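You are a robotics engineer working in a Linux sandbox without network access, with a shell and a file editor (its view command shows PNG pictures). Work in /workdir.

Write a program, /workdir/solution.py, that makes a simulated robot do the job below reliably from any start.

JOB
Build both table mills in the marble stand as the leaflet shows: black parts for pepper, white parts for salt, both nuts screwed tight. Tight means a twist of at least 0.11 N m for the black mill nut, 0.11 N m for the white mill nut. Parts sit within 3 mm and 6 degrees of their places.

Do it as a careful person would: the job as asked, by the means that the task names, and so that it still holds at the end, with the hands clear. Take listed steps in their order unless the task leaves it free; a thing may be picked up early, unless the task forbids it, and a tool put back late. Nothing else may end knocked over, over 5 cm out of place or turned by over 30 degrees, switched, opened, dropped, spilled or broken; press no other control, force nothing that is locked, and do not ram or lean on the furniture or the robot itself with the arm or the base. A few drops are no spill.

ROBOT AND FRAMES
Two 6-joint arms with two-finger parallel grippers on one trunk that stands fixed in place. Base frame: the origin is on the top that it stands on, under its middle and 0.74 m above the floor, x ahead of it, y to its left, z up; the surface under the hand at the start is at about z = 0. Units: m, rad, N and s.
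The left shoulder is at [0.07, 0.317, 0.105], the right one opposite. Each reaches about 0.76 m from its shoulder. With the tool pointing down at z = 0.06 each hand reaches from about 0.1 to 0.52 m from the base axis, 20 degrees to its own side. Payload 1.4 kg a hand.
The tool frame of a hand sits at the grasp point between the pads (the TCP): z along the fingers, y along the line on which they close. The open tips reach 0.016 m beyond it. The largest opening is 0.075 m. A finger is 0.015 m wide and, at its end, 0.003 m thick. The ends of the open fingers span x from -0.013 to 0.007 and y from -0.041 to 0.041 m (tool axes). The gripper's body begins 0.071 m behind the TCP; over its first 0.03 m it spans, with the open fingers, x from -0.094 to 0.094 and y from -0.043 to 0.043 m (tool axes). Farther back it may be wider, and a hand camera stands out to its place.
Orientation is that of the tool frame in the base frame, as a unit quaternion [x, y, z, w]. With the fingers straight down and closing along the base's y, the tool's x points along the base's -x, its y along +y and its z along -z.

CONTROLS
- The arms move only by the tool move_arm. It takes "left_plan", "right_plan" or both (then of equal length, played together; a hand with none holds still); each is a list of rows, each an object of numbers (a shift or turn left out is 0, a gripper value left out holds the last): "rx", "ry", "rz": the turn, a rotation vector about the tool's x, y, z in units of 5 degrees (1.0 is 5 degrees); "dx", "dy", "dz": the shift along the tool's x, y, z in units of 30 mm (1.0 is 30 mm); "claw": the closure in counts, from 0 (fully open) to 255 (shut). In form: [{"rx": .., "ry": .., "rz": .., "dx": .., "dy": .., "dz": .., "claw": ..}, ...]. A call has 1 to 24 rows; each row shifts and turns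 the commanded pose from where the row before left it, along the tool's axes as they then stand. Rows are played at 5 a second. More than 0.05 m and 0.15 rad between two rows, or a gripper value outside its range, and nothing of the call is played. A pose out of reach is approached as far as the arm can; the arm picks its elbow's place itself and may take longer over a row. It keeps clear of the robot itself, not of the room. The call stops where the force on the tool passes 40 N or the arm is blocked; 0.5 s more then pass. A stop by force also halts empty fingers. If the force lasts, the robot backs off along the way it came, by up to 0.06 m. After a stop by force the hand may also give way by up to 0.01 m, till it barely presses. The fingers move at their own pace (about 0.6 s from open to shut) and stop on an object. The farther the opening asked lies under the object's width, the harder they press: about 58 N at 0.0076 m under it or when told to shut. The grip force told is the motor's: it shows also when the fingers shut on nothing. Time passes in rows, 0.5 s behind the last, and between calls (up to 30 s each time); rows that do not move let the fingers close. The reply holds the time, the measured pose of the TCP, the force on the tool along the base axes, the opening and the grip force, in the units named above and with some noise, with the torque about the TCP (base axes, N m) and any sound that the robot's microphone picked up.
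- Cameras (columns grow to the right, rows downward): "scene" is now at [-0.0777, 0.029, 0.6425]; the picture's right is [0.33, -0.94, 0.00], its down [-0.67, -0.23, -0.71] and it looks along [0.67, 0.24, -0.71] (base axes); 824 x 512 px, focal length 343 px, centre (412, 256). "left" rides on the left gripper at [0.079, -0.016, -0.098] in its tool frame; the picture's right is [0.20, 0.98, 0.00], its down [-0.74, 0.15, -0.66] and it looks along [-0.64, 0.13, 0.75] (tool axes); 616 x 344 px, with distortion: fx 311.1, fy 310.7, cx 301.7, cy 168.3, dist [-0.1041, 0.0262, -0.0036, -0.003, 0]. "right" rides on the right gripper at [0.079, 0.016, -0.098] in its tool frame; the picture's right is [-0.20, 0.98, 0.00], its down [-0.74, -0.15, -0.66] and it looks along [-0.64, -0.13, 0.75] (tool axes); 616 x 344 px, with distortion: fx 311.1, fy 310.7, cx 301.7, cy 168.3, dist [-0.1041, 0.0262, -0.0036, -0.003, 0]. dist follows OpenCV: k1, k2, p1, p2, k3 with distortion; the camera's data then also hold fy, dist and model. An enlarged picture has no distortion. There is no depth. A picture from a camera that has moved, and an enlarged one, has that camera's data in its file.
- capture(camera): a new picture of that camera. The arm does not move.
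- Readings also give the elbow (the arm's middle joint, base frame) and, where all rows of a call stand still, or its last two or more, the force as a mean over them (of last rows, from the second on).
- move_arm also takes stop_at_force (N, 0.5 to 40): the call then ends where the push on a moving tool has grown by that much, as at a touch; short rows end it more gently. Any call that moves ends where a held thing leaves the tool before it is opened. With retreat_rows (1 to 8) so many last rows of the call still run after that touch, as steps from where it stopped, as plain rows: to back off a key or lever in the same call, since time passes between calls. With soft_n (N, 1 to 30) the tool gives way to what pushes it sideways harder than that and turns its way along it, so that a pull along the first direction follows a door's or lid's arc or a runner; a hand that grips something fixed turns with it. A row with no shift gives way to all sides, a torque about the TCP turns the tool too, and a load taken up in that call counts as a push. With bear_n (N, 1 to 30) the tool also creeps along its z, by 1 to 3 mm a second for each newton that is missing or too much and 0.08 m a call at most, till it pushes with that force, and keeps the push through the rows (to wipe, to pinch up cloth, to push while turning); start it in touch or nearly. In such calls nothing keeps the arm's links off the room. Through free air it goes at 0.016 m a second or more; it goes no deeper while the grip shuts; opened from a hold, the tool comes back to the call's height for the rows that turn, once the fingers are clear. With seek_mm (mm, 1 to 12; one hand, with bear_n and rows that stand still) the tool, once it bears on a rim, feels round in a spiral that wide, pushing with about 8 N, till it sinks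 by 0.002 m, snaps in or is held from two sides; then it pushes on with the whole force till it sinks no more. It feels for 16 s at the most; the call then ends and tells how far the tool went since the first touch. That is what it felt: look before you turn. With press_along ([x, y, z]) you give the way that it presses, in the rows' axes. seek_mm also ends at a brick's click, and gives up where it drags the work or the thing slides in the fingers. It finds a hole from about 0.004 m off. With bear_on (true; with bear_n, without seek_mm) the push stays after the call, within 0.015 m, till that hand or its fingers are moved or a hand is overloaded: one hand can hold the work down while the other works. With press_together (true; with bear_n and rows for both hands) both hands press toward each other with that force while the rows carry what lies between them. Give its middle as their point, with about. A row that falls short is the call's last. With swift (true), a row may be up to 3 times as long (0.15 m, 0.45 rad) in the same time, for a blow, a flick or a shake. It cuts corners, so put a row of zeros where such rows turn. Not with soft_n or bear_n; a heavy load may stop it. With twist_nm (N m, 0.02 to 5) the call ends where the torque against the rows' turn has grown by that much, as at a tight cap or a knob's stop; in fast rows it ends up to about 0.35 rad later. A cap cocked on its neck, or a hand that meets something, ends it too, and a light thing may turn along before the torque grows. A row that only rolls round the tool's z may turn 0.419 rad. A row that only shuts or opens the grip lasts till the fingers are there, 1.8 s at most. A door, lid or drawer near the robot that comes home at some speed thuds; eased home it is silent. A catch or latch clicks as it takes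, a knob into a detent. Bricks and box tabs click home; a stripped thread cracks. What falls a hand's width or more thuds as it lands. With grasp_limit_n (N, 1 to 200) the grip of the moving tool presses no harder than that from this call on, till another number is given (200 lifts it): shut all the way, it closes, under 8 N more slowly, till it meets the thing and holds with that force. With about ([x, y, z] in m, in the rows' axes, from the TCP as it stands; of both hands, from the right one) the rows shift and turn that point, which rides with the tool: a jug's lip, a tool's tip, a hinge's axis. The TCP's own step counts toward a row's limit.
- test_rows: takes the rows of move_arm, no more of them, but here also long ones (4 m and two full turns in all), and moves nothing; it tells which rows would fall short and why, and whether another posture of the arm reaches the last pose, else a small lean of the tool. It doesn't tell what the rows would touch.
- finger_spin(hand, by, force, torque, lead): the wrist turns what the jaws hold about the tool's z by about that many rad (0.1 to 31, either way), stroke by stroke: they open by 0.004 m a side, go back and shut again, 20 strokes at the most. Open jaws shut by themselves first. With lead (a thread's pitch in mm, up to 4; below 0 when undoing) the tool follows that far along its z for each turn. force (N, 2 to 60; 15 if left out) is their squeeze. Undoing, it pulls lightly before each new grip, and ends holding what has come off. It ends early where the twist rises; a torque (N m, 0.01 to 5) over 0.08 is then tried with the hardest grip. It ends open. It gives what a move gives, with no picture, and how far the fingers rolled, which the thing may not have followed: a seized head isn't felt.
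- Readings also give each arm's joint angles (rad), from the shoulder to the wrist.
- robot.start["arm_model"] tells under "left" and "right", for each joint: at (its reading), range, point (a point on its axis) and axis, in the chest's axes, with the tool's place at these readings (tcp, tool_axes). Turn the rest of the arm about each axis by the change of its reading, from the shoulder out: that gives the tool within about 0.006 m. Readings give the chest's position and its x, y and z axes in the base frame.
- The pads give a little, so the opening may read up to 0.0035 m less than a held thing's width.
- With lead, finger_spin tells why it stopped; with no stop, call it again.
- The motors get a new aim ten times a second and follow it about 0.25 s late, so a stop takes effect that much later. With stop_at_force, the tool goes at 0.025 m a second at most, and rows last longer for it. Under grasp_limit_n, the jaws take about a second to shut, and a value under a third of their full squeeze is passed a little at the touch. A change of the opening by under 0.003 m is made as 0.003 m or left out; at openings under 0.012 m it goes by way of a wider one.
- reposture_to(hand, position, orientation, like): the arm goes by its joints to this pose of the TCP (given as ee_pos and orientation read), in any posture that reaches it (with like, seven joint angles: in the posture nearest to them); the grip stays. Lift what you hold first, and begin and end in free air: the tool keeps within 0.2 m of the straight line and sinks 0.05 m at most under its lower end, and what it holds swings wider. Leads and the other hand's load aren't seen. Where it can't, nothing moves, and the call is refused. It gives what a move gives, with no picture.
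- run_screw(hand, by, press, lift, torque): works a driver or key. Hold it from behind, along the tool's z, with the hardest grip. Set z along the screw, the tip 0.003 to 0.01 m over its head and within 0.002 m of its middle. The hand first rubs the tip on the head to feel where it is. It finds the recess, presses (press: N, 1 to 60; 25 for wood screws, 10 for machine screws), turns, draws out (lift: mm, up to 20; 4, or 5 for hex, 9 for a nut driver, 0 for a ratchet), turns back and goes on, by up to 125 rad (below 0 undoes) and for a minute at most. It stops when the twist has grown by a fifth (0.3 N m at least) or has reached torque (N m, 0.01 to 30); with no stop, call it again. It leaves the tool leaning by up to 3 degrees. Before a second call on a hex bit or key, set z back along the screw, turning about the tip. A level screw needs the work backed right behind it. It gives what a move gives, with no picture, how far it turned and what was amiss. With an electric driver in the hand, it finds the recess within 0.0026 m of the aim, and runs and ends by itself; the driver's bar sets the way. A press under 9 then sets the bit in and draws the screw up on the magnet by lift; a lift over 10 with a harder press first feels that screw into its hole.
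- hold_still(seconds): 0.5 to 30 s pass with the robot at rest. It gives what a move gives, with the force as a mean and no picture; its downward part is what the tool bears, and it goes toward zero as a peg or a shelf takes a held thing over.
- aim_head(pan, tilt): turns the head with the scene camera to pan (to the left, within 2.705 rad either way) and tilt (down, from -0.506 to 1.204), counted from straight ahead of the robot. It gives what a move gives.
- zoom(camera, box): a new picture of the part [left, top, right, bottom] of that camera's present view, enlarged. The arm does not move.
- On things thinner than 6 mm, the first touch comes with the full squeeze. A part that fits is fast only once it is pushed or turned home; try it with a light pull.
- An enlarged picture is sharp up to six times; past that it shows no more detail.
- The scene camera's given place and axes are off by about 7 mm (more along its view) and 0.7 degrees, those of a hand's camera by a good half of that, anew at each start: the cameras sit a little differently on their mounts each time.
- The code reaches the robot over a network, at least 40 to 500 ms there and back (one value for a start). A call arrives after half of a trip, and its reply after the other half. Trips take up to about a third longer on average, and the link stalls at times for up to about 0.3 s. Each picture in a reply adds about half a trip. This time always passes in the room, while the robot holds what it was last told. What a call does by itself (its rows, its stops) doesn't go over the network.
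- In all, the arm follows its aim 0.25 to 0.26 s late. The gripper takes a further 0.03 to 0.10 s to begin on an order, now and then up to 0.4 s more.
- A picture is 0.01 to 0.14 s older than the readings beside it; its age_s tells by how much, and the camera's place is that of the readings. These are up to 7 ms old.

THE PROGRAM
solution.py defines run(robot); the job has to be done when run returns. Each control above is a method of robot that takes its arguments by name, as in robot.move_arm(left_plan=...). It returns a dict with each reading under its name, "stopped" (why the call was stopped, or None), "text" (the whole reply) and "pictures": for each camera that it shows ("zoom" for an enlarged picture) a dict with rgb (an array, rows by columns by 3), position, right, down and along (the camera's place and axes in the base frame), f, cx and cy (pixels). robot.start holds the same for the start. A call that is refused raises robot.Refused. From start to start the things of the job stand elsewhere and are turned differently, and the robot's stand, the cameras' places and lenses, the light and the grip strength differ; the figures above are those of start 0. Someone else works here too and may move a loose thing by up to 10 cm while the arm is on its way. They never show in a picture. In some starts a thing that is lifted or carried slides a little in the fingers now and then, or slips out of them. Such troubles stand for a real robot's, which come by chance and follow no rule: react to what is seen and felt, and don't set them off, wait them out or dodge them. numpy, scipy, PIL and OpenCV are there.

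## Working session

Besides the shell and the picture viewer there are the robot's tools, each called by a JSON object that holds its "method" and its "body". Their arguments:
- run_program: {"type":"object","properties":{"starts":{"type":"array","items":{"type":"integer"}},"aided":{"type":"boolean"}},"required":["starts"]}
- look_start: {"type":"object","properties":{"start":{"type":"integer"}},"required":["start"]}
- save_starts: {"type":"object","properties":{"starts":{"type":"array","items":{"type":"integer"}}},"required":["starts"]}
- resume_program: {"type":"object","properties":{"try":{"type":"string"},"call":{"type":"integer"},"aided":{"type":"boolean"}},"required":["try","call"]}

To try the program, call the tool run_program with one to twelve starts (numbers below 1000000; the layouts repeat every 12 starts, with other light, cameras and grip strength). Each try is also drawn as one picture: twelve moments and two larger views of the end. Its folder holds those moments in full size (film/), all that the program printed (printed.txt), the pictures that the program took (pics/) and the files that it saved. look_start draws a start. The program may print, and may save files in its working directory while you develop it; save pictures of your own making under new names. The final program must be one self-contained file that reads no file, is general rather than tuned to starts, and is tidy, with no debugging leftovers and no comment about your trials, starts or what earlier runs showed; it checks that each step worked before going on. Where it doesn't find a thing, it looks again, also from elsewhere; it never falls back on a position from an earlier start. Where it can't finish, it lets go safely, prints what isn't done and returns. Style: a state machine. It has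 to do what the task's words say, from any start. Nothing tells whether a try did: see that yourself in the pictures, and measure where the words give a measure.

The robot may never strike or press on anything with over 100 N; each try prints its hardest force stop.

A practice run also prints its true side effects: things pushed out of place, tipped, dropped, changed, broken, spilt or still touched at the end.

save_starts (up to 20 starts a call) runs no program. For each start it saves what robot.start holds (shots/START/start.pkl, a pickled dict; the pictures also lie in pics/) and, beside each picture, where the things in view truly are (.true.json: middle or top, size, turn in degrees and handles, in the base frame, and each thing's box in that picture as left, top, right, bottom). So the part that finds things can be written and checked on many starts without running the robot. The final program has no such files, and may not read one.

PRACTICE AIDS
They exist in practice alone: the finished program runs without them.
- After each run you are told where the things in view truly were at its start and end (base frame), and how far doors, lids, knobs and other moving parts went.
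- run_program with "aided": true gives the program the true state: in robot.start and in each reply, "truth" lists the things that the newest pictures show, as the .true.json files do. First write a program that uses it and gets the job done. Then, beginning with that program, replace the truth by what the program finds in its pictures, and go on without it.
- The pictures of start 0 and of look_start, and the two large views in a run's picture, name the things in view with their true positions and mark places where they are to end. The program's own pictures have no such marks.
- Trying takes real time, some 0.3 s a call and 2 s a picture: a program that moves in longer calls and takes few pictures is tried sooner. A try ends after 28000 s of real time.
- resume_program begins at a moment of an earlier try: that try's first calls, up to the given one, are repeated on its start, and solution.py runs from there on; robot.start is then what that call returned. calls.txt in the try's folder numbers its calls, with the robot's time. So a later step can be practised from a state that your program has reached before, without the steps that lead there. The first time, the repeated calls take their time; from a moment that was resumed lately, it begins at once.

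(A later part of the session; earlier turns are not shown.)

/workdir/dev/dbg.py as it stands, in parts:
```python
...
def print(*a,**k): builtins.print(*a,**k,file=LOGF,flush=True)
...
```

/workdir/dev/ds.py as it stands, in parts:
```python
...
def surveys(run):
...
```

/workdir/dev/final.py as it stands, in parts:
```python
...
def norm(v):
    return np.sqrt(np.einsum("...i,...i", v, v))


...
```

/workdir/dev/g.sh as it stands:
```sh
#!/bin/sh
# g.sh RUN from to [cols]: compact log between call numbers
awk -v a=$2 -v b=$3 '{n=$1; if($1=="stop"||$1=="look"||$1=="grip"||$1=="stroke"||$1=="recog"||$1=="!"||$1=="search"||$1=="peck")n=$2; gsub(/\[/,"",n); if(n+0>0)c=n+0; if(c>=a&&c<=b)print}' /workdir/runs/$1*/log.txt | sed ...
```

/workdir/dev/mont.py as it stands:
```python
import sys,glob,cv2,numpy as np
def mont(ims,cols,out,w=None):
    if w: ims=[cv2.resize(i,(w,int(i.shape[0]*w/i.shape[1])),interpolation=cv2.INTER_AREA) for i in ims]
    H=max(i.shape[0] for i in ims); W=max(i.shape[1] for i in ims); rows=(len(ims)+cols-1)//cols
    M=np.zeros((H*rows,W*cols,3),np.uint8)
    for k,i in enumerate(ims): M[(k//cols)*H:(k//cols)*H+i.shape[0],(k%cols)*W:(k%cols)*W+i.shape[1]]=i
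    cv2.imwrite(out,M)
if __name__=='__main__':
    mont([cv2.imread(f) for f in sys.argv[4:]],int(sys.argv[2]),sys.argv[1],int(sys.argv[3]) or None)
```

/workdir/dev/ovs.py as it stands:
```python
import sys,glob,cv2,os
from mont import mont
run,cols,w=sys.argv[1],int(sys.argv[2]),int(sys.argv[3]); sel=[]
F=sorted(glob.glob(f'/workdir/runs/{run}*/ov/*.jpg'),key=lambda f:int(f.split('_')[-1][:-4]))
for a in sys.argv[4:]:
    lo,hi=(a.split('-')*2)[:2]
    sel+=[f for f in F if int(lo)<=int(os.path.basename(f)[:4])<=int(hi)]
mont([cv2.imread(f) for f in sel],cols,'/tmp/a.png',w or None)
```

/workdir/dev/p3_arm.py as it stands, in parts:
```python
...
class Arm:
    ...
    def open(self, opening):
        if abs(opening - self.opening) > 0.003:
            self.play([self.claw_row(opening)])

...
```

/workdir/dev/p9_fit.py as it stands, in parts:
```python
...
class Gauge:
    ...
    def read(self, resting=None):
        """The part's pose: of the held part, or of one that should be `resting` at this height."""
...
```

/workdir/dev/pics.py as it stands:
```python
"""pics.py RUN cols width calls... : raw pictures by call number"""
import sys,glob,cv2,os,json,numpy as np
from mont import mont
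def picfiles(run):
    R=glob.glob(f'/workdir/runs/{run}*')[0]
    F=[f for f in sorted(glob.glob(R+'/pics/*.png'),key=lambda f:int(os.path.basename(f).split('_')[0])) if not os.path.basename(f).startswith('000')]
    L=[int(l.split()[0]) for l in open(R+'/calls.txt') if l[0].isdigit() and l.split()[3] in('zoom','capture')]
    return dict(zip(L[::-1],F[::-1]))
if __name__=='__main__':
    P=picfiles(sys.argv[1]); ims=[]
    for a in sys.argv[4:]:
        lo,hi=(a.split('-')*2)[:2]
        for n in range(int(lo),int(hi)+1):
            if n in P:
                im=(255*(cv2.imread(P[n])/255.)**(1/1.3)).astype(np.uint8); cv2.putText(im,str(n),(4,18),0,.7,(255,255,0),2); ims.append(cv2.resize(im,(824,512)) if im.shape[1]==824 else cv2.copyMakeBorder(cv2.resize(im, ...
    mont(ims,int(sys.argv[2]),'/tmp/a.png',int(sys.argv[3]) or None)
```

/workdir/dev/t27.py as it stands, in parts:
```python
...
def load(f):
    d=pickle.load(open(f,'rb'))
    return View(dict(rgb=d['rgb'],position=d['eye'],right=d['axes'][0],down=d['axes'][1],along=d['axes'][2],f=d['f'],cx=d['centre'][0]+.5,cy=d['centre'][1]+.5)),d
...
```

View /tmp/a.png

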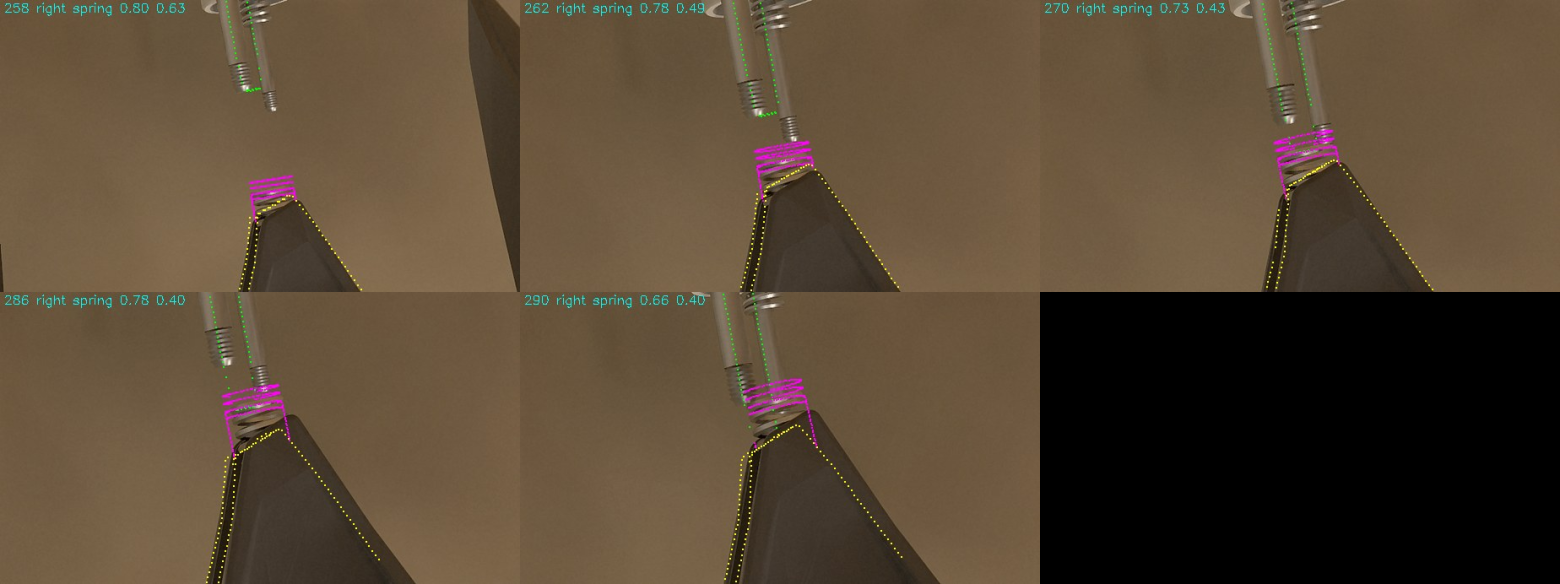

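```bash
cd /workdir/dev; sh g.sh 039_start62 0 560 200 | grep -v "^ look" | head -90; ls ../runs/039_start62/film
```

```text
[2 t0 cpu1] WAKE
[13 t18 cpu2] SURVEY
 UNMATCHED [('mill spring', array([560., 514., 8.]), 0)]
 stand [305.1 420.6] -92.0 lack [('nut', 'black'), ('spring', 'steel')] clutter 8 crs0.85 crs0.85 jaw0.91 cow0.81 nuw0.91 cob0.85 rib0.94 riw0.97 sps0.85 jab0.68
[62 t18 cpu27] PICK left black jar [407.2 323. 74.] lean 0.5 side 0.0 open 0.075 hold 0.076
 recog 65 jar+1.0:0.78/0.86 jar+1.0:0.78/0.85 pale 0.4 det 0.63 off [3.5 -1.3 7.1]
 grip 75 [36.8 -0. 81.7] -> [37.5 0.5 83.6] [-0.5 -0. -0.9] w 0.0488 0.51
[75 t79 cpu28] DELIVER
 INJECT 77 black jar row 8 at [348.1 430.4 145.4]
deliver: injected: the held thing left the tool
[79 t88 cpu28] RECOVER
[80 t90 cpu28] SURVEY
 changes 144 [('steel spring', 0.44, array([288.8, 375.1, 34.]), array([0., 0., 1.]))]
 UNMATCHED [('peppercorn jar', array([312., 358., 49.]), 97), ('mill spring', array([560., 514., 8.]), 0)]
 stand [305.1 420.6] -92.0 lack [('nut', 'black')] clutter 9 crs0.85 crs0.85 jaw0.91 cow0.81 nuw0.91 cob0.85 rib0.94 riw0.97 sps0.85 jab0.73L sps0.44
[148 t150 cpu58] PICK left black jar [324.9 368.6 34.2] lying lean 0.8 side 0.05 open 0.068 hold 0.023
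 recog 151 jar+0.0:0.47/0.50 jar+1.0:0.00/-0.41 pale 0.23 det 0.21 off [-5.3 0. 6.9]
pick: the black jar is not where it was seen
[151 t155 cpu59] RECOVER
[152 t158 cpu59] SURVEY
 changes 212 []
 UNMATCHED [('peppercorn jar', array([312., 358., 49.]), 97), ('mill spring', array([560., 514., 8.]), 0)]
 stand [305.1 420.6] -92.0 lack [('nut', 'black'), ('spring', 'steel')] clutter 9 crs0.85 crs0.85 jaw0.91 cow0.81 nuw0.92 cob0.87 rib0.94 riw0.97 sps0.86 jab0.70L
[215 t162 cpu89] PICK left black jar [326.7 369.9 32.5] lying lean 0.8 side 0.06 open 0.068 hold 0.025
 recog 218 jar-0.2:0.38/0.37 jar+1.0:0.00/-0.41 pale 0.12 det 0.18 off [-8.3 3.3 6.]
pick: the black jar is not where it was seen
[218 t221 cpu90] RECOVER
[219 t224 cpu90] SURVEY
 changes 277 [('steel spring', 0.52, array([-26.5, 502.7, 6.3]), array([1., -0., -0.]))]
 UNMATCHED [('peppercorn jar', array([312., 358., 49.]), 97), ('mill spring', array([560., 514., 8.]), 0)]
 stand [305.1 420.6] -92.0 lack [('nut', 'black')] clutter 8 crs0.85 crs0.85 jaw0.91 cow0.81 nuw0.91 cob0.87 rib0.94 riw0.97 sps0.85 jab0.62L sps0.52L
[280 t228 cpu119] PICK left black jar [334.2 376.4 18.7] lying lean 0.56 side 0.5 open 0.068 hold 0.046
 recog 283 jar-0.2:0.49/0.35 jar+1.0:0.00/-0.41 pale 0.48 det 0.45 off [-19. 4.2 21.4]
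pick: the black jar is not where it was seen
[283 t284 cpu119] RECOVER
[284 t288 cpu119] SURVEY
 changes 343 [('black nut', 0.56, array([403.3, 433.8, 13.]), array([0., -1., -0.])), ('black jar', 0.45, array([371.4, 425.2, 20.8]), array([-0.1, 1. , -0.]))]
 UNMATCHED [('peppercorn jar', array([312., 358., 49.]), 97), ('mill spring', array([560., 514., 8.]), 0)]
 stand [305.1 420.6] -92.0 lack [] clutter 9 crs0.85 crs0.85 jaw0.91 cow0.81 nuw0.92 cob0.84 rib0.94 riw0.97 sps0.85 nub0.56L jab0.45L sps0.52L
[347 t354 cpu156] PICK left black jar [371.4 425.2 20.8] lying lean -0.0 side -0.03 open 0.03 hold -0.015
 shove black jar [18.8 51.7 0.]
 recog 350 jar+1.0:0.41/0.31 jar-0.0:0.42/0.07 pale 0.53 det 0.46 off [-31. -25.8 49.8]
pick: the black jar is not where it was seen
[350 t359 cpu156] RECOVER
[351 t363 cpu156] SURVEY
 changes 398 []
 UNMATCHED [('peppercorn jar', array([312., 358., 49.]), 97), ('mill spring', array([560., 514., 8.]), 0)]
 stand [305.1 420.6] -92.0 lack [('jar', 'black')] clutter 8 crs0.85 crs0.85 jaw0.91 cow0.81 nuw0.92 cob0.88 rib0.94 riw0.97 sps0.85 sps0.52L nub0.56L
[402 t420 cpu189] PICK left white jar [137.8 -28.8 74.] lean 0.51 side -0.0 open 0.075 hold 0.076
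 recog 405 jar+1.0:0.80/0.88 jar+1.0:0.79/0.87 pale 1.81 det 0.71 off [-11.2 -14.6 12.3]
 grip 415 [37.2 0. 81.8] -> [35.6 -0.2 80.3] [-0.5 -0. -0.9] w 0.05 0.68
[415 t437 cpu190] DELIVER
deliver: the left arm did not get to where it was sent
[417 t444 cpu190] RECOVER
[417 t444 cpu190] SURVEY
 changes 489 [('steel spring', 0.61, array([405.2, 379.8, 6.3]), array([-0.9, 0.5, 0.]))]
 UNMATCHED [('peppercorn jar', array([307., 372., 47.]), 104), ('mill spring', array([560., 514., 8.]), 0)]
 stand [304.9 420.6] -92.0 lack [('jar', 'black'), ('jar', 'white')] clutter 9 crs0.85 crs0.85 cow0.81 nuw0.92 riw0.95 sps0.85 nub0.58L sps0.61L cob0.88 rib0.94
[490 t444 cpu226] DELIVER
deliver: the left arm did not get to where it was sent
[492 t510 cpu226] RECOVER
[492 t510 cpu226] SURVEY
 changes 546 []
 UNMATCHED [('peppercorn jar', array([306., 374., 47.]), 105), ('mill spring', array([560., 514., 8.]), 0), ('peppercorn jar', array([306., 375., 47.]), 105), ('peppercorn jar', array([304., 378., 48.
 stand [304.9 420.8] -92.0 lack [('jar', 'black'), ('jar', 'white')] clutter 10 crs0.85 crs0.85 cow0.82 nuw0.91 riw0.95 sps0.86 cob0.88 rib0.94 nub0.58L sps0.61L
[547 t510 cpu261] DELIVER
deliver: the left arm did not get to where it was sent
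[548 t572 cpu262] RECOVER
[548 t572 cpu262] SURVEY
survey: the marble stand and its labels are not in sight
[557 t572 cpu263] RECOVER
[557 t572 cpu263] SURVEY
survey: the marble stand and its labels are not in sight
00_0s.png
01_28s.png
02_50s.png
03_85s.png
04_119s.png
05_168s.png
06_211s.png
07_292s.png
08_405s.png
09_526s.png
10_584s.png
11_665s.png
```

View /workdir/runs/039_start62/film.png

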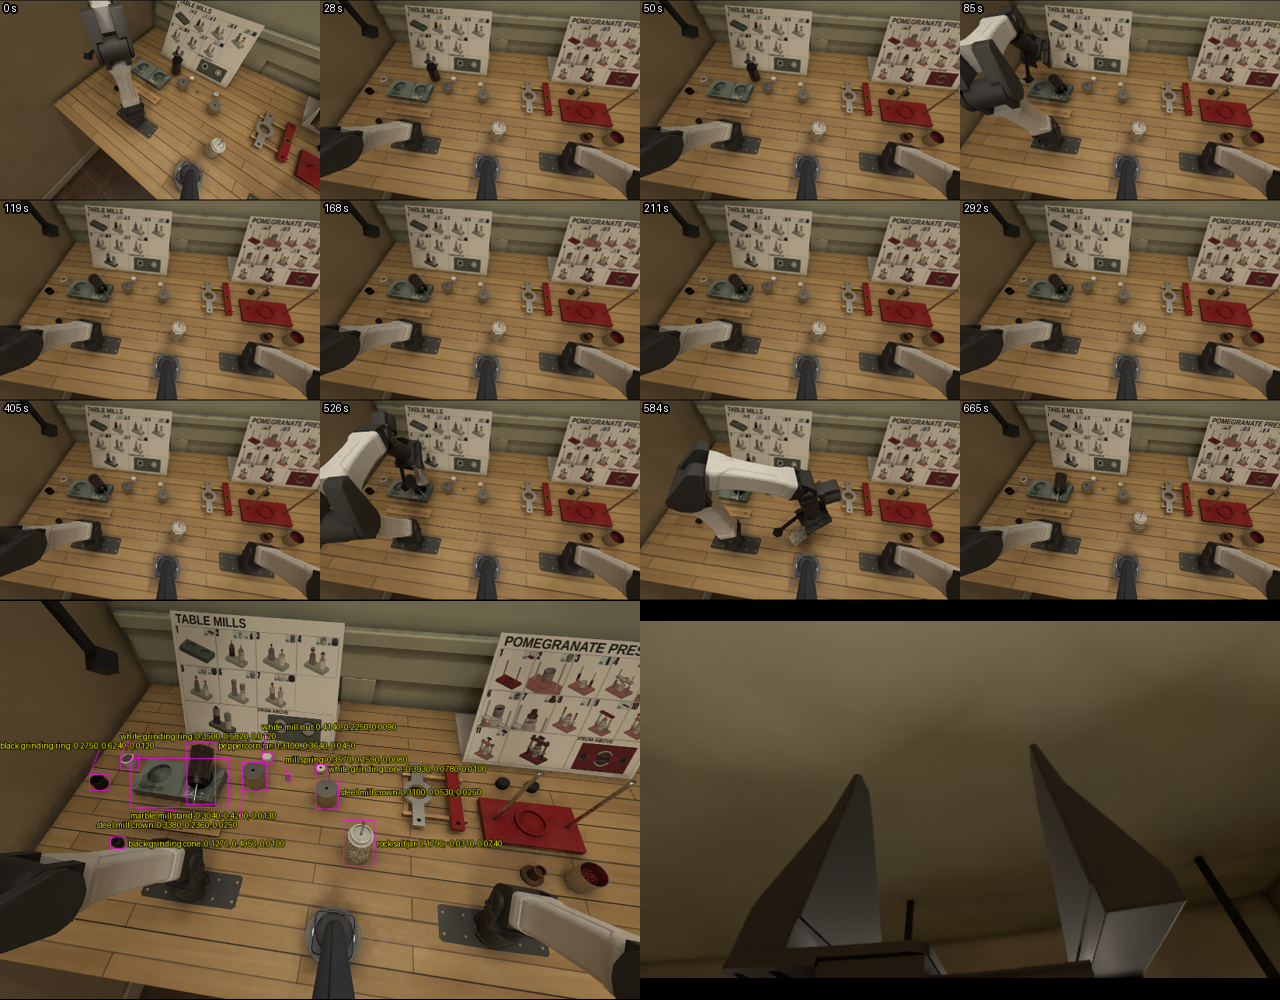

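```bash
cd /workdir/dev; cat > t47.py <<'E'
"""resting reads: scores of true and false sightings by kind and camera"""
import glob,re,sys,numpy as np,collections
D=collections.defaultdict(list)
for f in sorted(glob.glob('/workdir/runs/0[23]*/log.txt')):
    if int(f.split('/')[-2][:3])<24: continue
    L=open(f).read().split('\n'); pend=[]
    for l in L:
        s=l.strip()
        m=re.match(r'(\d+) G \[(.*?)\] \S+ true \[(.*?)\](.*)',s)
        if m and ' e[' not in s: pend.append(m)
        k=re.match(r'the (\w+) of the \w+ mill (is in place|does not sit)',s) or re.match(r'check: the (\w+) is not',s)
        if s.startswith('stroke') or 'PICK' in s: pend=[]
        if k:
            for m in pend:
                t=np.array(m.group(3).split(),float)
                for c,p,b,sc in re.findall(r' ([lrs])\[(.*?)\](\d\.\d+)/(\d\.\d+)',m.group(4)):
                    p=np.array(p.split(),float); ok=np.linalg.norm(p-t[:3])<7.5 and t[3]<20
                    D[k.group(1),c,ok].append((float(sc),f.split('/')[-2],m.group(1)))
            pend=[]
for k in sorted(D):
    v=np.array([x[0] for x in D[k]]); print(k,len(v),np.percentile(v,[0,2,10,50,90,98,100]).round(2),sorted(D[k])[:2] if k[2] else sorted(D[k])[-2:])
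E
python t47.py
```

```text
('cone', 'l', np.False_) 4 [0.47 0.47 0.47 0.48 0.54 0.56 0.56] [(0.49, '036_start56', '740'), (0.56, '036_start47', '1206')]
('cone', 'l', np.True_) 53 [0.52 0.53 0.59 0.66 0.79 0.8  0.81] [(0.52, '034_start46', '385'), (0.53, '034_start37', '559')]
('cone', 'r', np.True_) 53 [0.44 0.45 0.52 0.64 0.7  0.72 0.72] [(0.44, '027_start2', '679'), (0.45, '039_start63', '748')]
('crown', 'l', np.True_) 55 [0.75 0.77 0.78 0.82 0.86 0.87 0.88] [(0.75, '036_start56', '1062'), (0.77, '036_start48', '713')]
('crown', 'r', np.True_) 58 [0.56 0.57 0.66 0.76 0.82 0.84 0.84] [(0.56, '036_start54', '782'), (0.57, '036_start54', '651')]
('crown', 's', np.True_) 1 [0.85 0.85 0.85 0.85 0.85 0.85 0.85] [(0.85, '036_start47', '1372')]
('jar', 'r', np.False_) 1 [0.75 0.75 0.75 0.75 0.75 0.75 0.75] [(0.75, '036_start49', '114')]
('jar', 'r', np.True_) 69 [0.61 0.67 0.71 0.79 0.83 0.84 0.86] [(0.61, '036_start47', '156'), (0.67, '031_start29', '173')]
('jar', 's', np.True_) 70 [0.61 0.67 0.73 0.8  0.85 0.87 0.89] [(0.61, '036_start56', '106'), (0.67, '027_start0', '127')]
('nut', 'l', np.True_) 49 [0.69 0.7  0.74 0.82 0.85 0.86 0.86] [(0.69, '034_start43', '775'), (0.7, '039_start71', '1173')]
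('nut', 'r', np.True_) 49 [0.6  0.6  0.63 0.72 0.83 0.85 0.88] [(0.6, '034_start37', '957'), (0.6, '034_start46', '774')]
('ring', 'l', np.False_) 5 [0.76 0.76 0.76 0.82 0.87 0.89 0.89] [(0.85, '031_start31', '617'), (0.89, '036_start57', '587')]
('ring', 'l', np.True_) 53 [0.68 0.69 0.73 0.81 0.87 0.91 0.91] [(0.68, '034_start37', '423'), (0.69, '039_start61', '389')]
('ring', 'r', np.False_) 5 [0.77 0.78 0.8  0.87 0.92 0.92 0.92] [(0.91, '036_start57', '587'), (0.92, '031_start31', '617')]
('ring', 'r', np.True_) 54 [0.75 0.75 0.78 0.86 0.92 0.93 0.93] [(0.75, '034_start37', '418'), (0.75, '036_start47', '908')]
('spring', 'l', np.False_) 38 [0.42 0.43 0.44 0.48 0.54 0.68 0.72] [(0.67, '039_start68', '618'), (0.72, '036_start56', '450')]
('spring', 'l', np.True_) 61 [0.58 0.6  0.64 0.73 0.81 0.84 0.85] [(0.58, '039_start61', '325'), (0.6, '027_start6', '210')]
('spring', 'r', np.False_) 18 [0.43 0.43 0.44 0.48 0.54 0.61 0.63] [(0.57, '039_start66', '460'), (0.63, '036_start39', '740')]
('spring', 'r', np.True_) 60 [0.46 0.47 0.53 0.64 0.76 0.85 0.86] [(0.46, '036_start54', '306'), (0.47, '034_start43', '321')]
('spring', 's', np.False_) 10 [0.44 0.44 0.45 0.46 0.48 0.49 0.49] [(0.48, '039_start69', '476'), (0.49, '039_start69', '789')]
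('spring', 's', np.True_) 2 [0.68 0.68 0.69 0.71 0.73 0.74 0.74] [(0.68, '034_start42', '295'), (0.74, '036_start56', '235')]
```

```bash
cd /workdir/dev; cat hc.py; cat ds.py; grep -l jars.pkl *.py; cat t39.py | head -40; python ovs.py 039_start62 2 780 151 218 283 350
```

```text
"""offline hand-camera survey from recorded tiles"""
import sys,pickle,re,numpy as np,cv2,mill
from mill import *
from pics import picfiles
from rep import picture
np.set_printoptions(precision=1,suppress=True,linewidth=170)
class Tiles:
    def __init__(o,pics):
        o.P=pics; o.n=0; V=[View(p) for p in pics]; o.k=round(len(pics)**.5); k=o.k
        o.M=np.vstack([np.hstack([pics[i*k+j]['rgb'] for i in range(k)]) for j in range(k)])
        o.whole=View(dict(pics[0],rgb=pics[0]['rgb'],f=pics[0]['f']/k,cx=pics[0]['cx']/k,cy=pics[0]['cy']/k))
    def nominal(o,p): return p
    look=Camera.look
    def enlarge(o,pixel,times):
        o.n+=1; half=o.whole.size/(2*np.clip(times,1,6)); m=np.clip(pixel,half,o.whole.size-half); l,t=(m-half)*o.k; z=np.clip(times,1,6)/o.k; p=o.P[0]
        A=np.float32([[z,0,-l*z+(z-1)/2],[0,z,-t*z+(z-1)/2]])
        return View(dict(p,rgb=cv2.warpAffine(o.M,A,tuple(o.whole.size.astype(int)),flags=cv2.INTER_CUBIC),f=p['f']*z,cx=(p['cx']-l)*z,cy=(p['cy']-t)*z))
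def setup(run,snap,n,name='left'):
    P=picfiles(run); job=pickle.load(open(f'../runs/{run}/snap/{snap}.pkl','rb')); cam=Tiles([picture(P[n+k]) for k in range(4)])
    arm=getattr(job.crew,name); c=arm.camera
    R=cam.whole.axes.T@(c.whole.axes@c.first_pose.R); p=cam.whole.eye-R@c.place
    job.crew.link.readings.update({name+'_ee_pos':p,name+'_orientation':Rotation.from_matrix(R).as_quat(),name+'_gripper_width':.075})
    return job,arm,cam
class Head(Tiles):
    """recorded head survey: 9 tiles from call n on, then that survey's zooms where they match"""
    def __init__(o,run,n,error):
        P=picfiles(run); Tiles.__init__(o,[picture(P[n+k]) for k in range(9)]); o.error=error; o.Z=[]; k=n+9
        while k in P: o.Z.append(picture(P[k])); k+=1
    nominal=HeadCamera.nominal
    def enlarge(o,pixel,times):
        v=Tiles.enlarge(o,pixel,times)
        for z in o.Z:
            if abs(z['f']/v.f-1)<.1 and norm((View(z).centre-(v.size-1)/2)/z['f']-(v.centre-(v.size-1)/2)/v.f)*v.f<25: v=View(z)
        v.eye,v.axes=o.error.local(v.eye),v.axes@o.error.R; return v
"""dataset of head surveys: list of (run, first tile call, next snapshot, lying truths)"""
import re,glob,os,json,pickle,numpy as np
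from pics import picfiles
def surveys(run):
    P=picfiles(run); L=open(f'../runs/{run}/log.txt').read().split('\n'); snaps=sorted(int(os.path.basename(f)[:-4]) for f in glob.glob(f'../runs/{run}/snap/*.pkl'))
    calls={int(l.split()[0]):l for l in open(f'../runs/{run}/calls.txt') if l[0].isdigit()}
    out=[]
    for i,l in enumerate(L):
        m=re.match(r'\[(\d+) .*\] SURVEY',l)
        if not m: continue
        n=int(m.group(1))+1
        while n in calls and not all(k in P and 'zoom' in calls[k] and json.load(open(P[k][:-4]+'.json'))['position'][2]>.55 for k in range(n,n+9)): n+=1
        S=[s for s in snaps if s>n]
        if n not in calls or not S: continue
        T=[]
        for l2 in L[i+1:i+8]:
            if 'UNMATCHED' in l2: T+=[(a,np.array([float(v) for v in b.split(',')])/1000,int(c)) for a,b,c in re.findall(r"\('([a-z ]+)', array\(\[([^\]]+)\]\), (\d+)\)",l2)]
            if 'SURVEY' in l2: break
        out.append((run,n,S[0],T))
    return out
if __name__=='__main__':
    for run in ['027_start0']+[f'030_start{s}' for s in(12,15,16,17,19,20)]:
        for r in surveys(run):
            job=pickle.load(open(f'../runs/{run}/snap/{r[2]}.pkl','rb'))
            F=[(str(t),(t.middle*1000).round().tolist()) for t in job.world.loose if t.kind=='jar' and t.lying]
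            if r[3] or F: print(r[:3],[(a[:4],(b*1000).round().tolist(),c) for a,b,c in r[3]],'found',F)
t37.py
t38.py
t39.py
t40.py
from hc import *
from mont import mont
import time
def speckle(top):
    gx,gy=top.slopes(1.0)
    xx,yy,xy=(cv2.GaussianBlur((a*b).sum(axis=2),(0,0),3) for a,b in((gx,gx),(gy,gy),(gx,gy)))
    least=np.maximum((xx+yy)/2-np.hypot((xx-yy)/2,xy),1e-6)
    return np.log(np.maximum(least/np.median(least[top.seen&(top.foreign<.1)]),1))/2
def guesses(top,sp,cell,floor):
    shape=SHAPES['jar']; centre=top.on_plane(cell,floor+shape.radius)
    shifts=np.stack(grid(*[np.arange(-36.,37,3)]*2),axis=1)
    full=np.median(top.sample(sp,cell+shifts/4))
    out=[]
    for angle in np.arange(0,2*np.pi,np.pi/36):
        axis=level(angle); side=unit(np.cross(axis,top.eye-centre)); back=np.cross(side,axis)
        inside=[axis*z+0.023*(back*np.cos(a)+side*np.sin(a)) for z in np.linspace(-.034,.034,6) for a in(-.9,0,.9)]
        outside=[axis*z+side*.034*s for z in np.linspace(-.034,.034,5) for s in(-1,1)]+[-axis*.055+0.023*(back*np.cos(a)+side*np.sin(a)) for a in(-.6,-.2,.2,.6)]
        a,b=(np.minimum(top.sample(sp,top.project(centre+P)+shifts[:,None])/full,1).mean(axis=1) for P in(inside,outside))
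        k=np.argmax(a-.6*b)
        out.append(((a-.6*b)[k],a[k],b[k],Pose.along(top.on_plane(cell+shifts[k],centre[2])-axis*.045,axis)))
    return out
ims=[]
for run,n,snap,T,new in pickle.load(open('jars.pkl','rb')):
    job=pickle.load(open(f'../runs/{run}/snap/{snap}.pkl','rb')); cam=Head(run,n,job.crew.head.error); top=TopView(cam,3); w=job.world
    first=np.load(f'../runs/{run}/snap/first.npy').astype(np.float32); t0=time.time()
    sp=speckle(top); change=np.clip((norm(top.tones()-first)-.25)/.35,0,1)
    arms=[a.body(.85) for a in job.crew.arms]
    hidden=top.shadow([(s,p) for s,p in w.furniture()+arms if s.corners[:,2].max()>.03 and not any(s is r for r,_ in w.room)]+[(t.shape,t.pose) for t in w.loose if t.kind!='jar'])
    fresh=cv2.GaussianBlur(change,(0,0),4)>.25
    broad=cv2.GaussianBlur(cv2.erode(sp*(fresh&~hidden),disc(9)),(0,0),8)
    rows,cols=np.nonzero((broad==cv2.dilate(broad,np.ones((81,81))))&(broad>.3))
    print(run,n,[(round(float(broad[r,c]),2),int(min(norm((top.on_plane(vec(c,r),.028)-b)[:2]) for b in T)*1000)) for r,c in zip(rows,cols)])
    for r,c in zip(rows,cols):
        cell=vec(c,r); G=guesses(top,sp,cell,0.); best=max(g[0] for g in G)
        view=cam.look(top.on_plane(cell,.028),.12); F=[]
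        for s,a,b,g in sorted(G,key=lambda g:-g[0])[:16]:
            f=Fit(view,SHAPES['jar'],g,lopsided(g.p-view.eye,.003,.005),vec(.08,.08,.08),w.furniture()+arms).run(1); F.append((f.score+.5*s,s,a,b,f))
        F.sort(key=lambda e:-e[0]); _,s,a,b,f=F[0]; other=[e for e in F if e[4].pose.axis@f.pose.axis<.9]
        m=f.pose.on_axis(.074); d=min((m-b for b in T),key=norm)
        print(f'    reg {s:.2f} (best {best:.2f}) in {a:.2f} out {b:.2f} edge {f.score:.2f} sh{f.share:.2f} other {other[0][4].score if other else 0:.2f}/{other[0][1] if other else 0:.2f} off',d*1000,f.pose.axis,round(f.paleness(),2),round(time.time()-t0,1))
```

View /tmp/a.png

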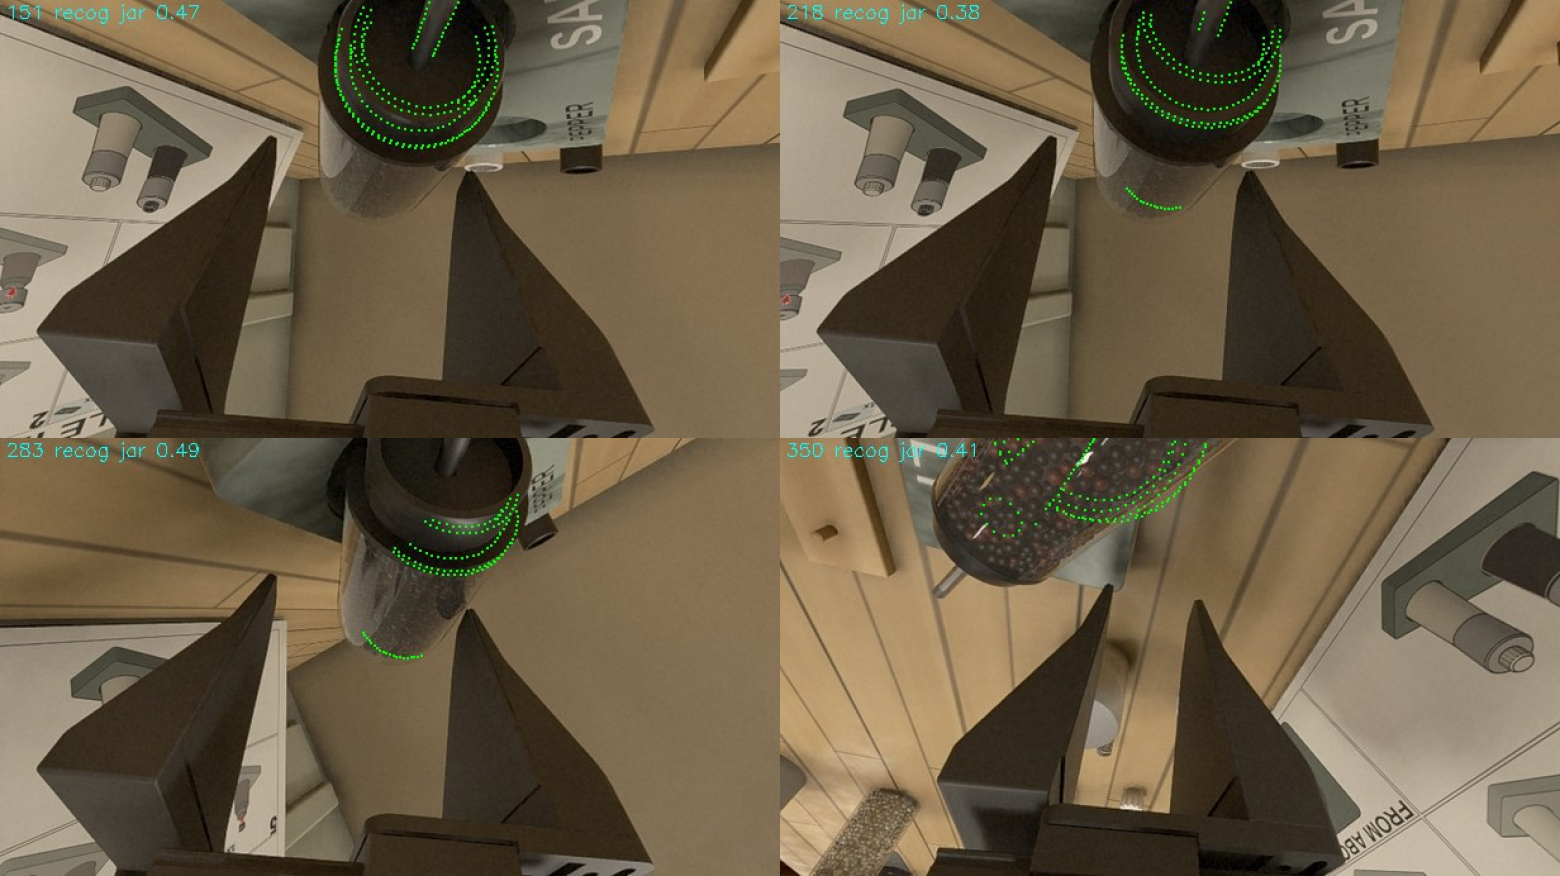

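```bash
cd /workdir/dev; mkdir -p bak11; cp p[0-9]_*.py dbg.py bak11/; cat ed.py; grep -n "def any_hides" -A8 p2_vision.py; grep -n "DBG" p[0-9]_*.py | cut -c1-170; cat > t48.py <<'E'
from hc import *
from ds import surveys
L=pickle.load(open('jars.pkl','rb'))
have={(r[0],r[1]) for r in L}
import glob
for d in sorted(glob.glob('../runs/03[169]_*')):
    run=d.split('/')[-1]
    try: S=surveys(run)
    except Exception as e: print(run,e); continue
    for r in S:
        job=pickle.load(open(f'../runs/{run}/snap/{r[2]}.pkl','rb'))
        F=[(str(t),(t.middle*1000).round().tolist()) for t in job.world.loose if t.kind=='jar' and t.lying]
        T=[(a[:4],(b*1000).round().tolist(),c) for a,b,c in r[3] if 'jar' in a and c>20]
        if T or F: print(r[:3],(run,r[1]) in have,T,'found',F)
print([(r[0],r[1],r[2]) for r in L])
E
python t48.py
```

```text
def sub(f,a,b,n=1):
    f='/workdir/dev/'+f; s=open(f).read(); assert s.count(a)>=1,(f,a); open(f,'w').write(s.replace(a,b) if n==0 else s.replace(a,b,n))
def between(f,a,b,new):
    f='/workdir/dev/'+f; s=open(f).read(); i=s.index(a); j=s.index(b,i) if b else len(s); open(f,'w').write(s[:i]+new+s[j:])
273:def any_hides(solids, points, eye):
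274-    """Which of the points any of these (shape, pose) pairs hides from the eye."""
275-    return np.any([np.zeros(len(points))] + [shape.hides(pose, points, eye) for shape, pose in solids], axis=0)
276-
277-
278-def fingertips(opening):
279-    """The outlines of both fingertips as the hand's own camera sees them, in the tool's frame."""
280-    back = [(6, 2.9, 15.5), (6.6, 3.8, 9.6), (7.2, 4.5, 2.6), (8, 5.1, -5.4), (8, 8.4, -17.4)]
281-    pad = [(5.4, 0.15, 15), (-4.5, 0.15, 15), (-13.3, 0.15, 4.6), (-26, 0.15, -11.4)]
p8_pick.py:273:        self.fits = [fits[i] for i in np.argsort(-merits)]  #DBG
p9_fit.py:92:        self.hand = fit  #DBG
p9_fit.py:134:            self.log(camera, base, base and part)  #DBG
p9_fit.py:384:        self.turned = norm(rotvec_of(arm.pose.R @ before.R.T))  #DBG
p9_fit.py:420:            self.report(heights[-1], False, False)  #DBG
p9_fit.py:426:            self.report(heights[-1], press, stops)  #DBG
p9_job.py:24:                if not isinstance(trouble, Trouble): print(__import__("traceback").format_exc())  #DBG
('031_start27', 71, 110) False [] found [('black jar', [326.0, 92.0, 45.0])]
('031_start28', 165, 197) False [] found [('white jar', [128.0, 82.0, 29.0])]
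('031_start28', 220, 253) False [] found [('white jar', [154.0, -60.0, 27.0])]
('036_start48', 130, 172) False [] found [('black jar', [234.0, -39.0, 30.0])]
('036_start49', 137, 179) False [('rock', [133.0, 290.0, 26.0], 92)] found [('white jar', [135.0, 244.0, 32.0])]
('036_start49', 188, 227) False [('rock', [133.0, 290.0, 26.0], 92)] found [('white jar', [136.0, 267.0, 26.0])]
('036_start49', 235, 275) False [('rock', [133.0, 290.0, 26.0], 92)] found []
('036_start49', 282, 324) False [('rock', [133.0, 290.0, 26.0], 92)] found []
('036_start49', 332, 374) False [('rock', [133.0, 290.0, 26.0], 92)] found [('white jar', [149.0, 252.0, 23.0])]
('036_start49', 382, 423) False [('rock', [133.0, 290.0, 26.0], 92)] found []
('036_start49', 453, 495) False [('rock', [133.0, 290.0, 26.0], 92)] found []
('036_start49', 544, 585) False [('rock', [123.0, 295.0, 25.0], 92)] found []
('036_start49', 593, 631) False [('rock', [123.0, 295.0, 25.0], 92)] found [('white jar', [122.0, 257.0, 32.0])]
('036_start49', 639, 680) False [('rock', [123.0, 295.0, 25.0], 92)] found []
('036_start49', 713, 741) False [('rock', [123.0, 295.0, 25.0], 92)] found [('white jar', [127.0, 277.0, 39.0])]
('036_start49', 793, 831) False [('rock', [123.0, 295.0, 25.0], 92)] found []
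('036_start49', 855, 894) False [('rock', [123.0, 294.0, 25.0], 92)] found []
('036_start49', 949, 987) False [('rock', [123.0, 294.0, 25.0], 92)] found [('white jar', [134.0, 264.0, 40.0])]
('036_start49', 995, 1036) False [('rock', [123.0, 294.0, 25.0], 92)] found []
('036_start49', 1062, 1102) False [('rock', [123.0, 294.0, 25.0], 92)] found []
('036_start49', 1127, 1168) False [('rock', [123.0, 294.0, 25.0], 92)] found []
('036_start49', 1203, 1244) False [('rock', [123.0, 294.0, 25.0], 92)] found []
('036_start49', 1270, 1311) False [('rock', [123.0, 294.0, 25.0], 92)] found []
('036_start49', 1351, 1392) False [('rock', [123.0, 294.0, 25.0], 92)] found []
('036_start49', 1425, 1464) False [('rock', [123.0, 294.0, 25.0], 92)] found []
('036_start49', 1518, 1559) False [('rock', [123.0, 294.0, 25.0], 92)] found []
('036_start49', 1619, 1645) False [('rock', [123.0, 294.0, 25.0], 92)] found [('white jar', [125.0, 280.0, 51.0])]
('036_start54', 69, 105) False [] found [('white jar', [188.0, -82.0, 27.0])]
('036_start57', 69, 115) False [('pepp', [199.0, 162.0, 26.0], 92)] found []
('036_start57', 130, 180) False [] found [('black jar', [200.0, 163.0, 25.0])]
('039_start62', 82, 145) False [('pepp', [312.0, 358.0, 49.0], 97)] found [('black jar', [325.0, 369.0, 34.0])]
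('039_start62', 154, 213) False [('pepp', [312.0, 358.0, 49.0], 97)] found [('black jar', [327.0, 370.0, 32.0])]
('039_start62', 221, 278) False [('pepp', [312.0, 358.0, 49.0], 97)] found [('black jar', [334.0, 376.0, 19.0])]
('039_start62', 286, 344) False [('pepp', [312.0, 358.0, 49.0], 97)] found [('black jar', [371.0, 425.0, 21.0])]
('039_start62', 353, 399) False [('pepp', [312.0, 358.0, 49.0], 97)] found []
('039_start68', 74, 122) False [] found [('black jar', [471.0, 182.0, 26.0])]
('039_start69', 115, 161) False [] found [('white jar', [162.0, 151.0, 30.0])]
('039_start69', 184, 229) False [] found [('white jar', [208.0, 34.0, 32.0])]
[('030_start12', 116, 153), ('030_start12', 174, 214), ('030_start12', 459, 496), ('030_start15', 109, 140), ('030_start15', 262, 294), ('030_start15', 321, 359), ('030_start15', 421, 453), ('030_start16', 116, 150), ('030_start16', 311, 342), ('030_start16', 564, 586), ('030_start17', 159, 186), ('030_start19', 126, 165), ('030_start19', 192, 229), ('030_start19', 474, 509), ('030_start19', 818, 854), ('030_start20', 131, 168), ('030_start20', 193, 234)]
```

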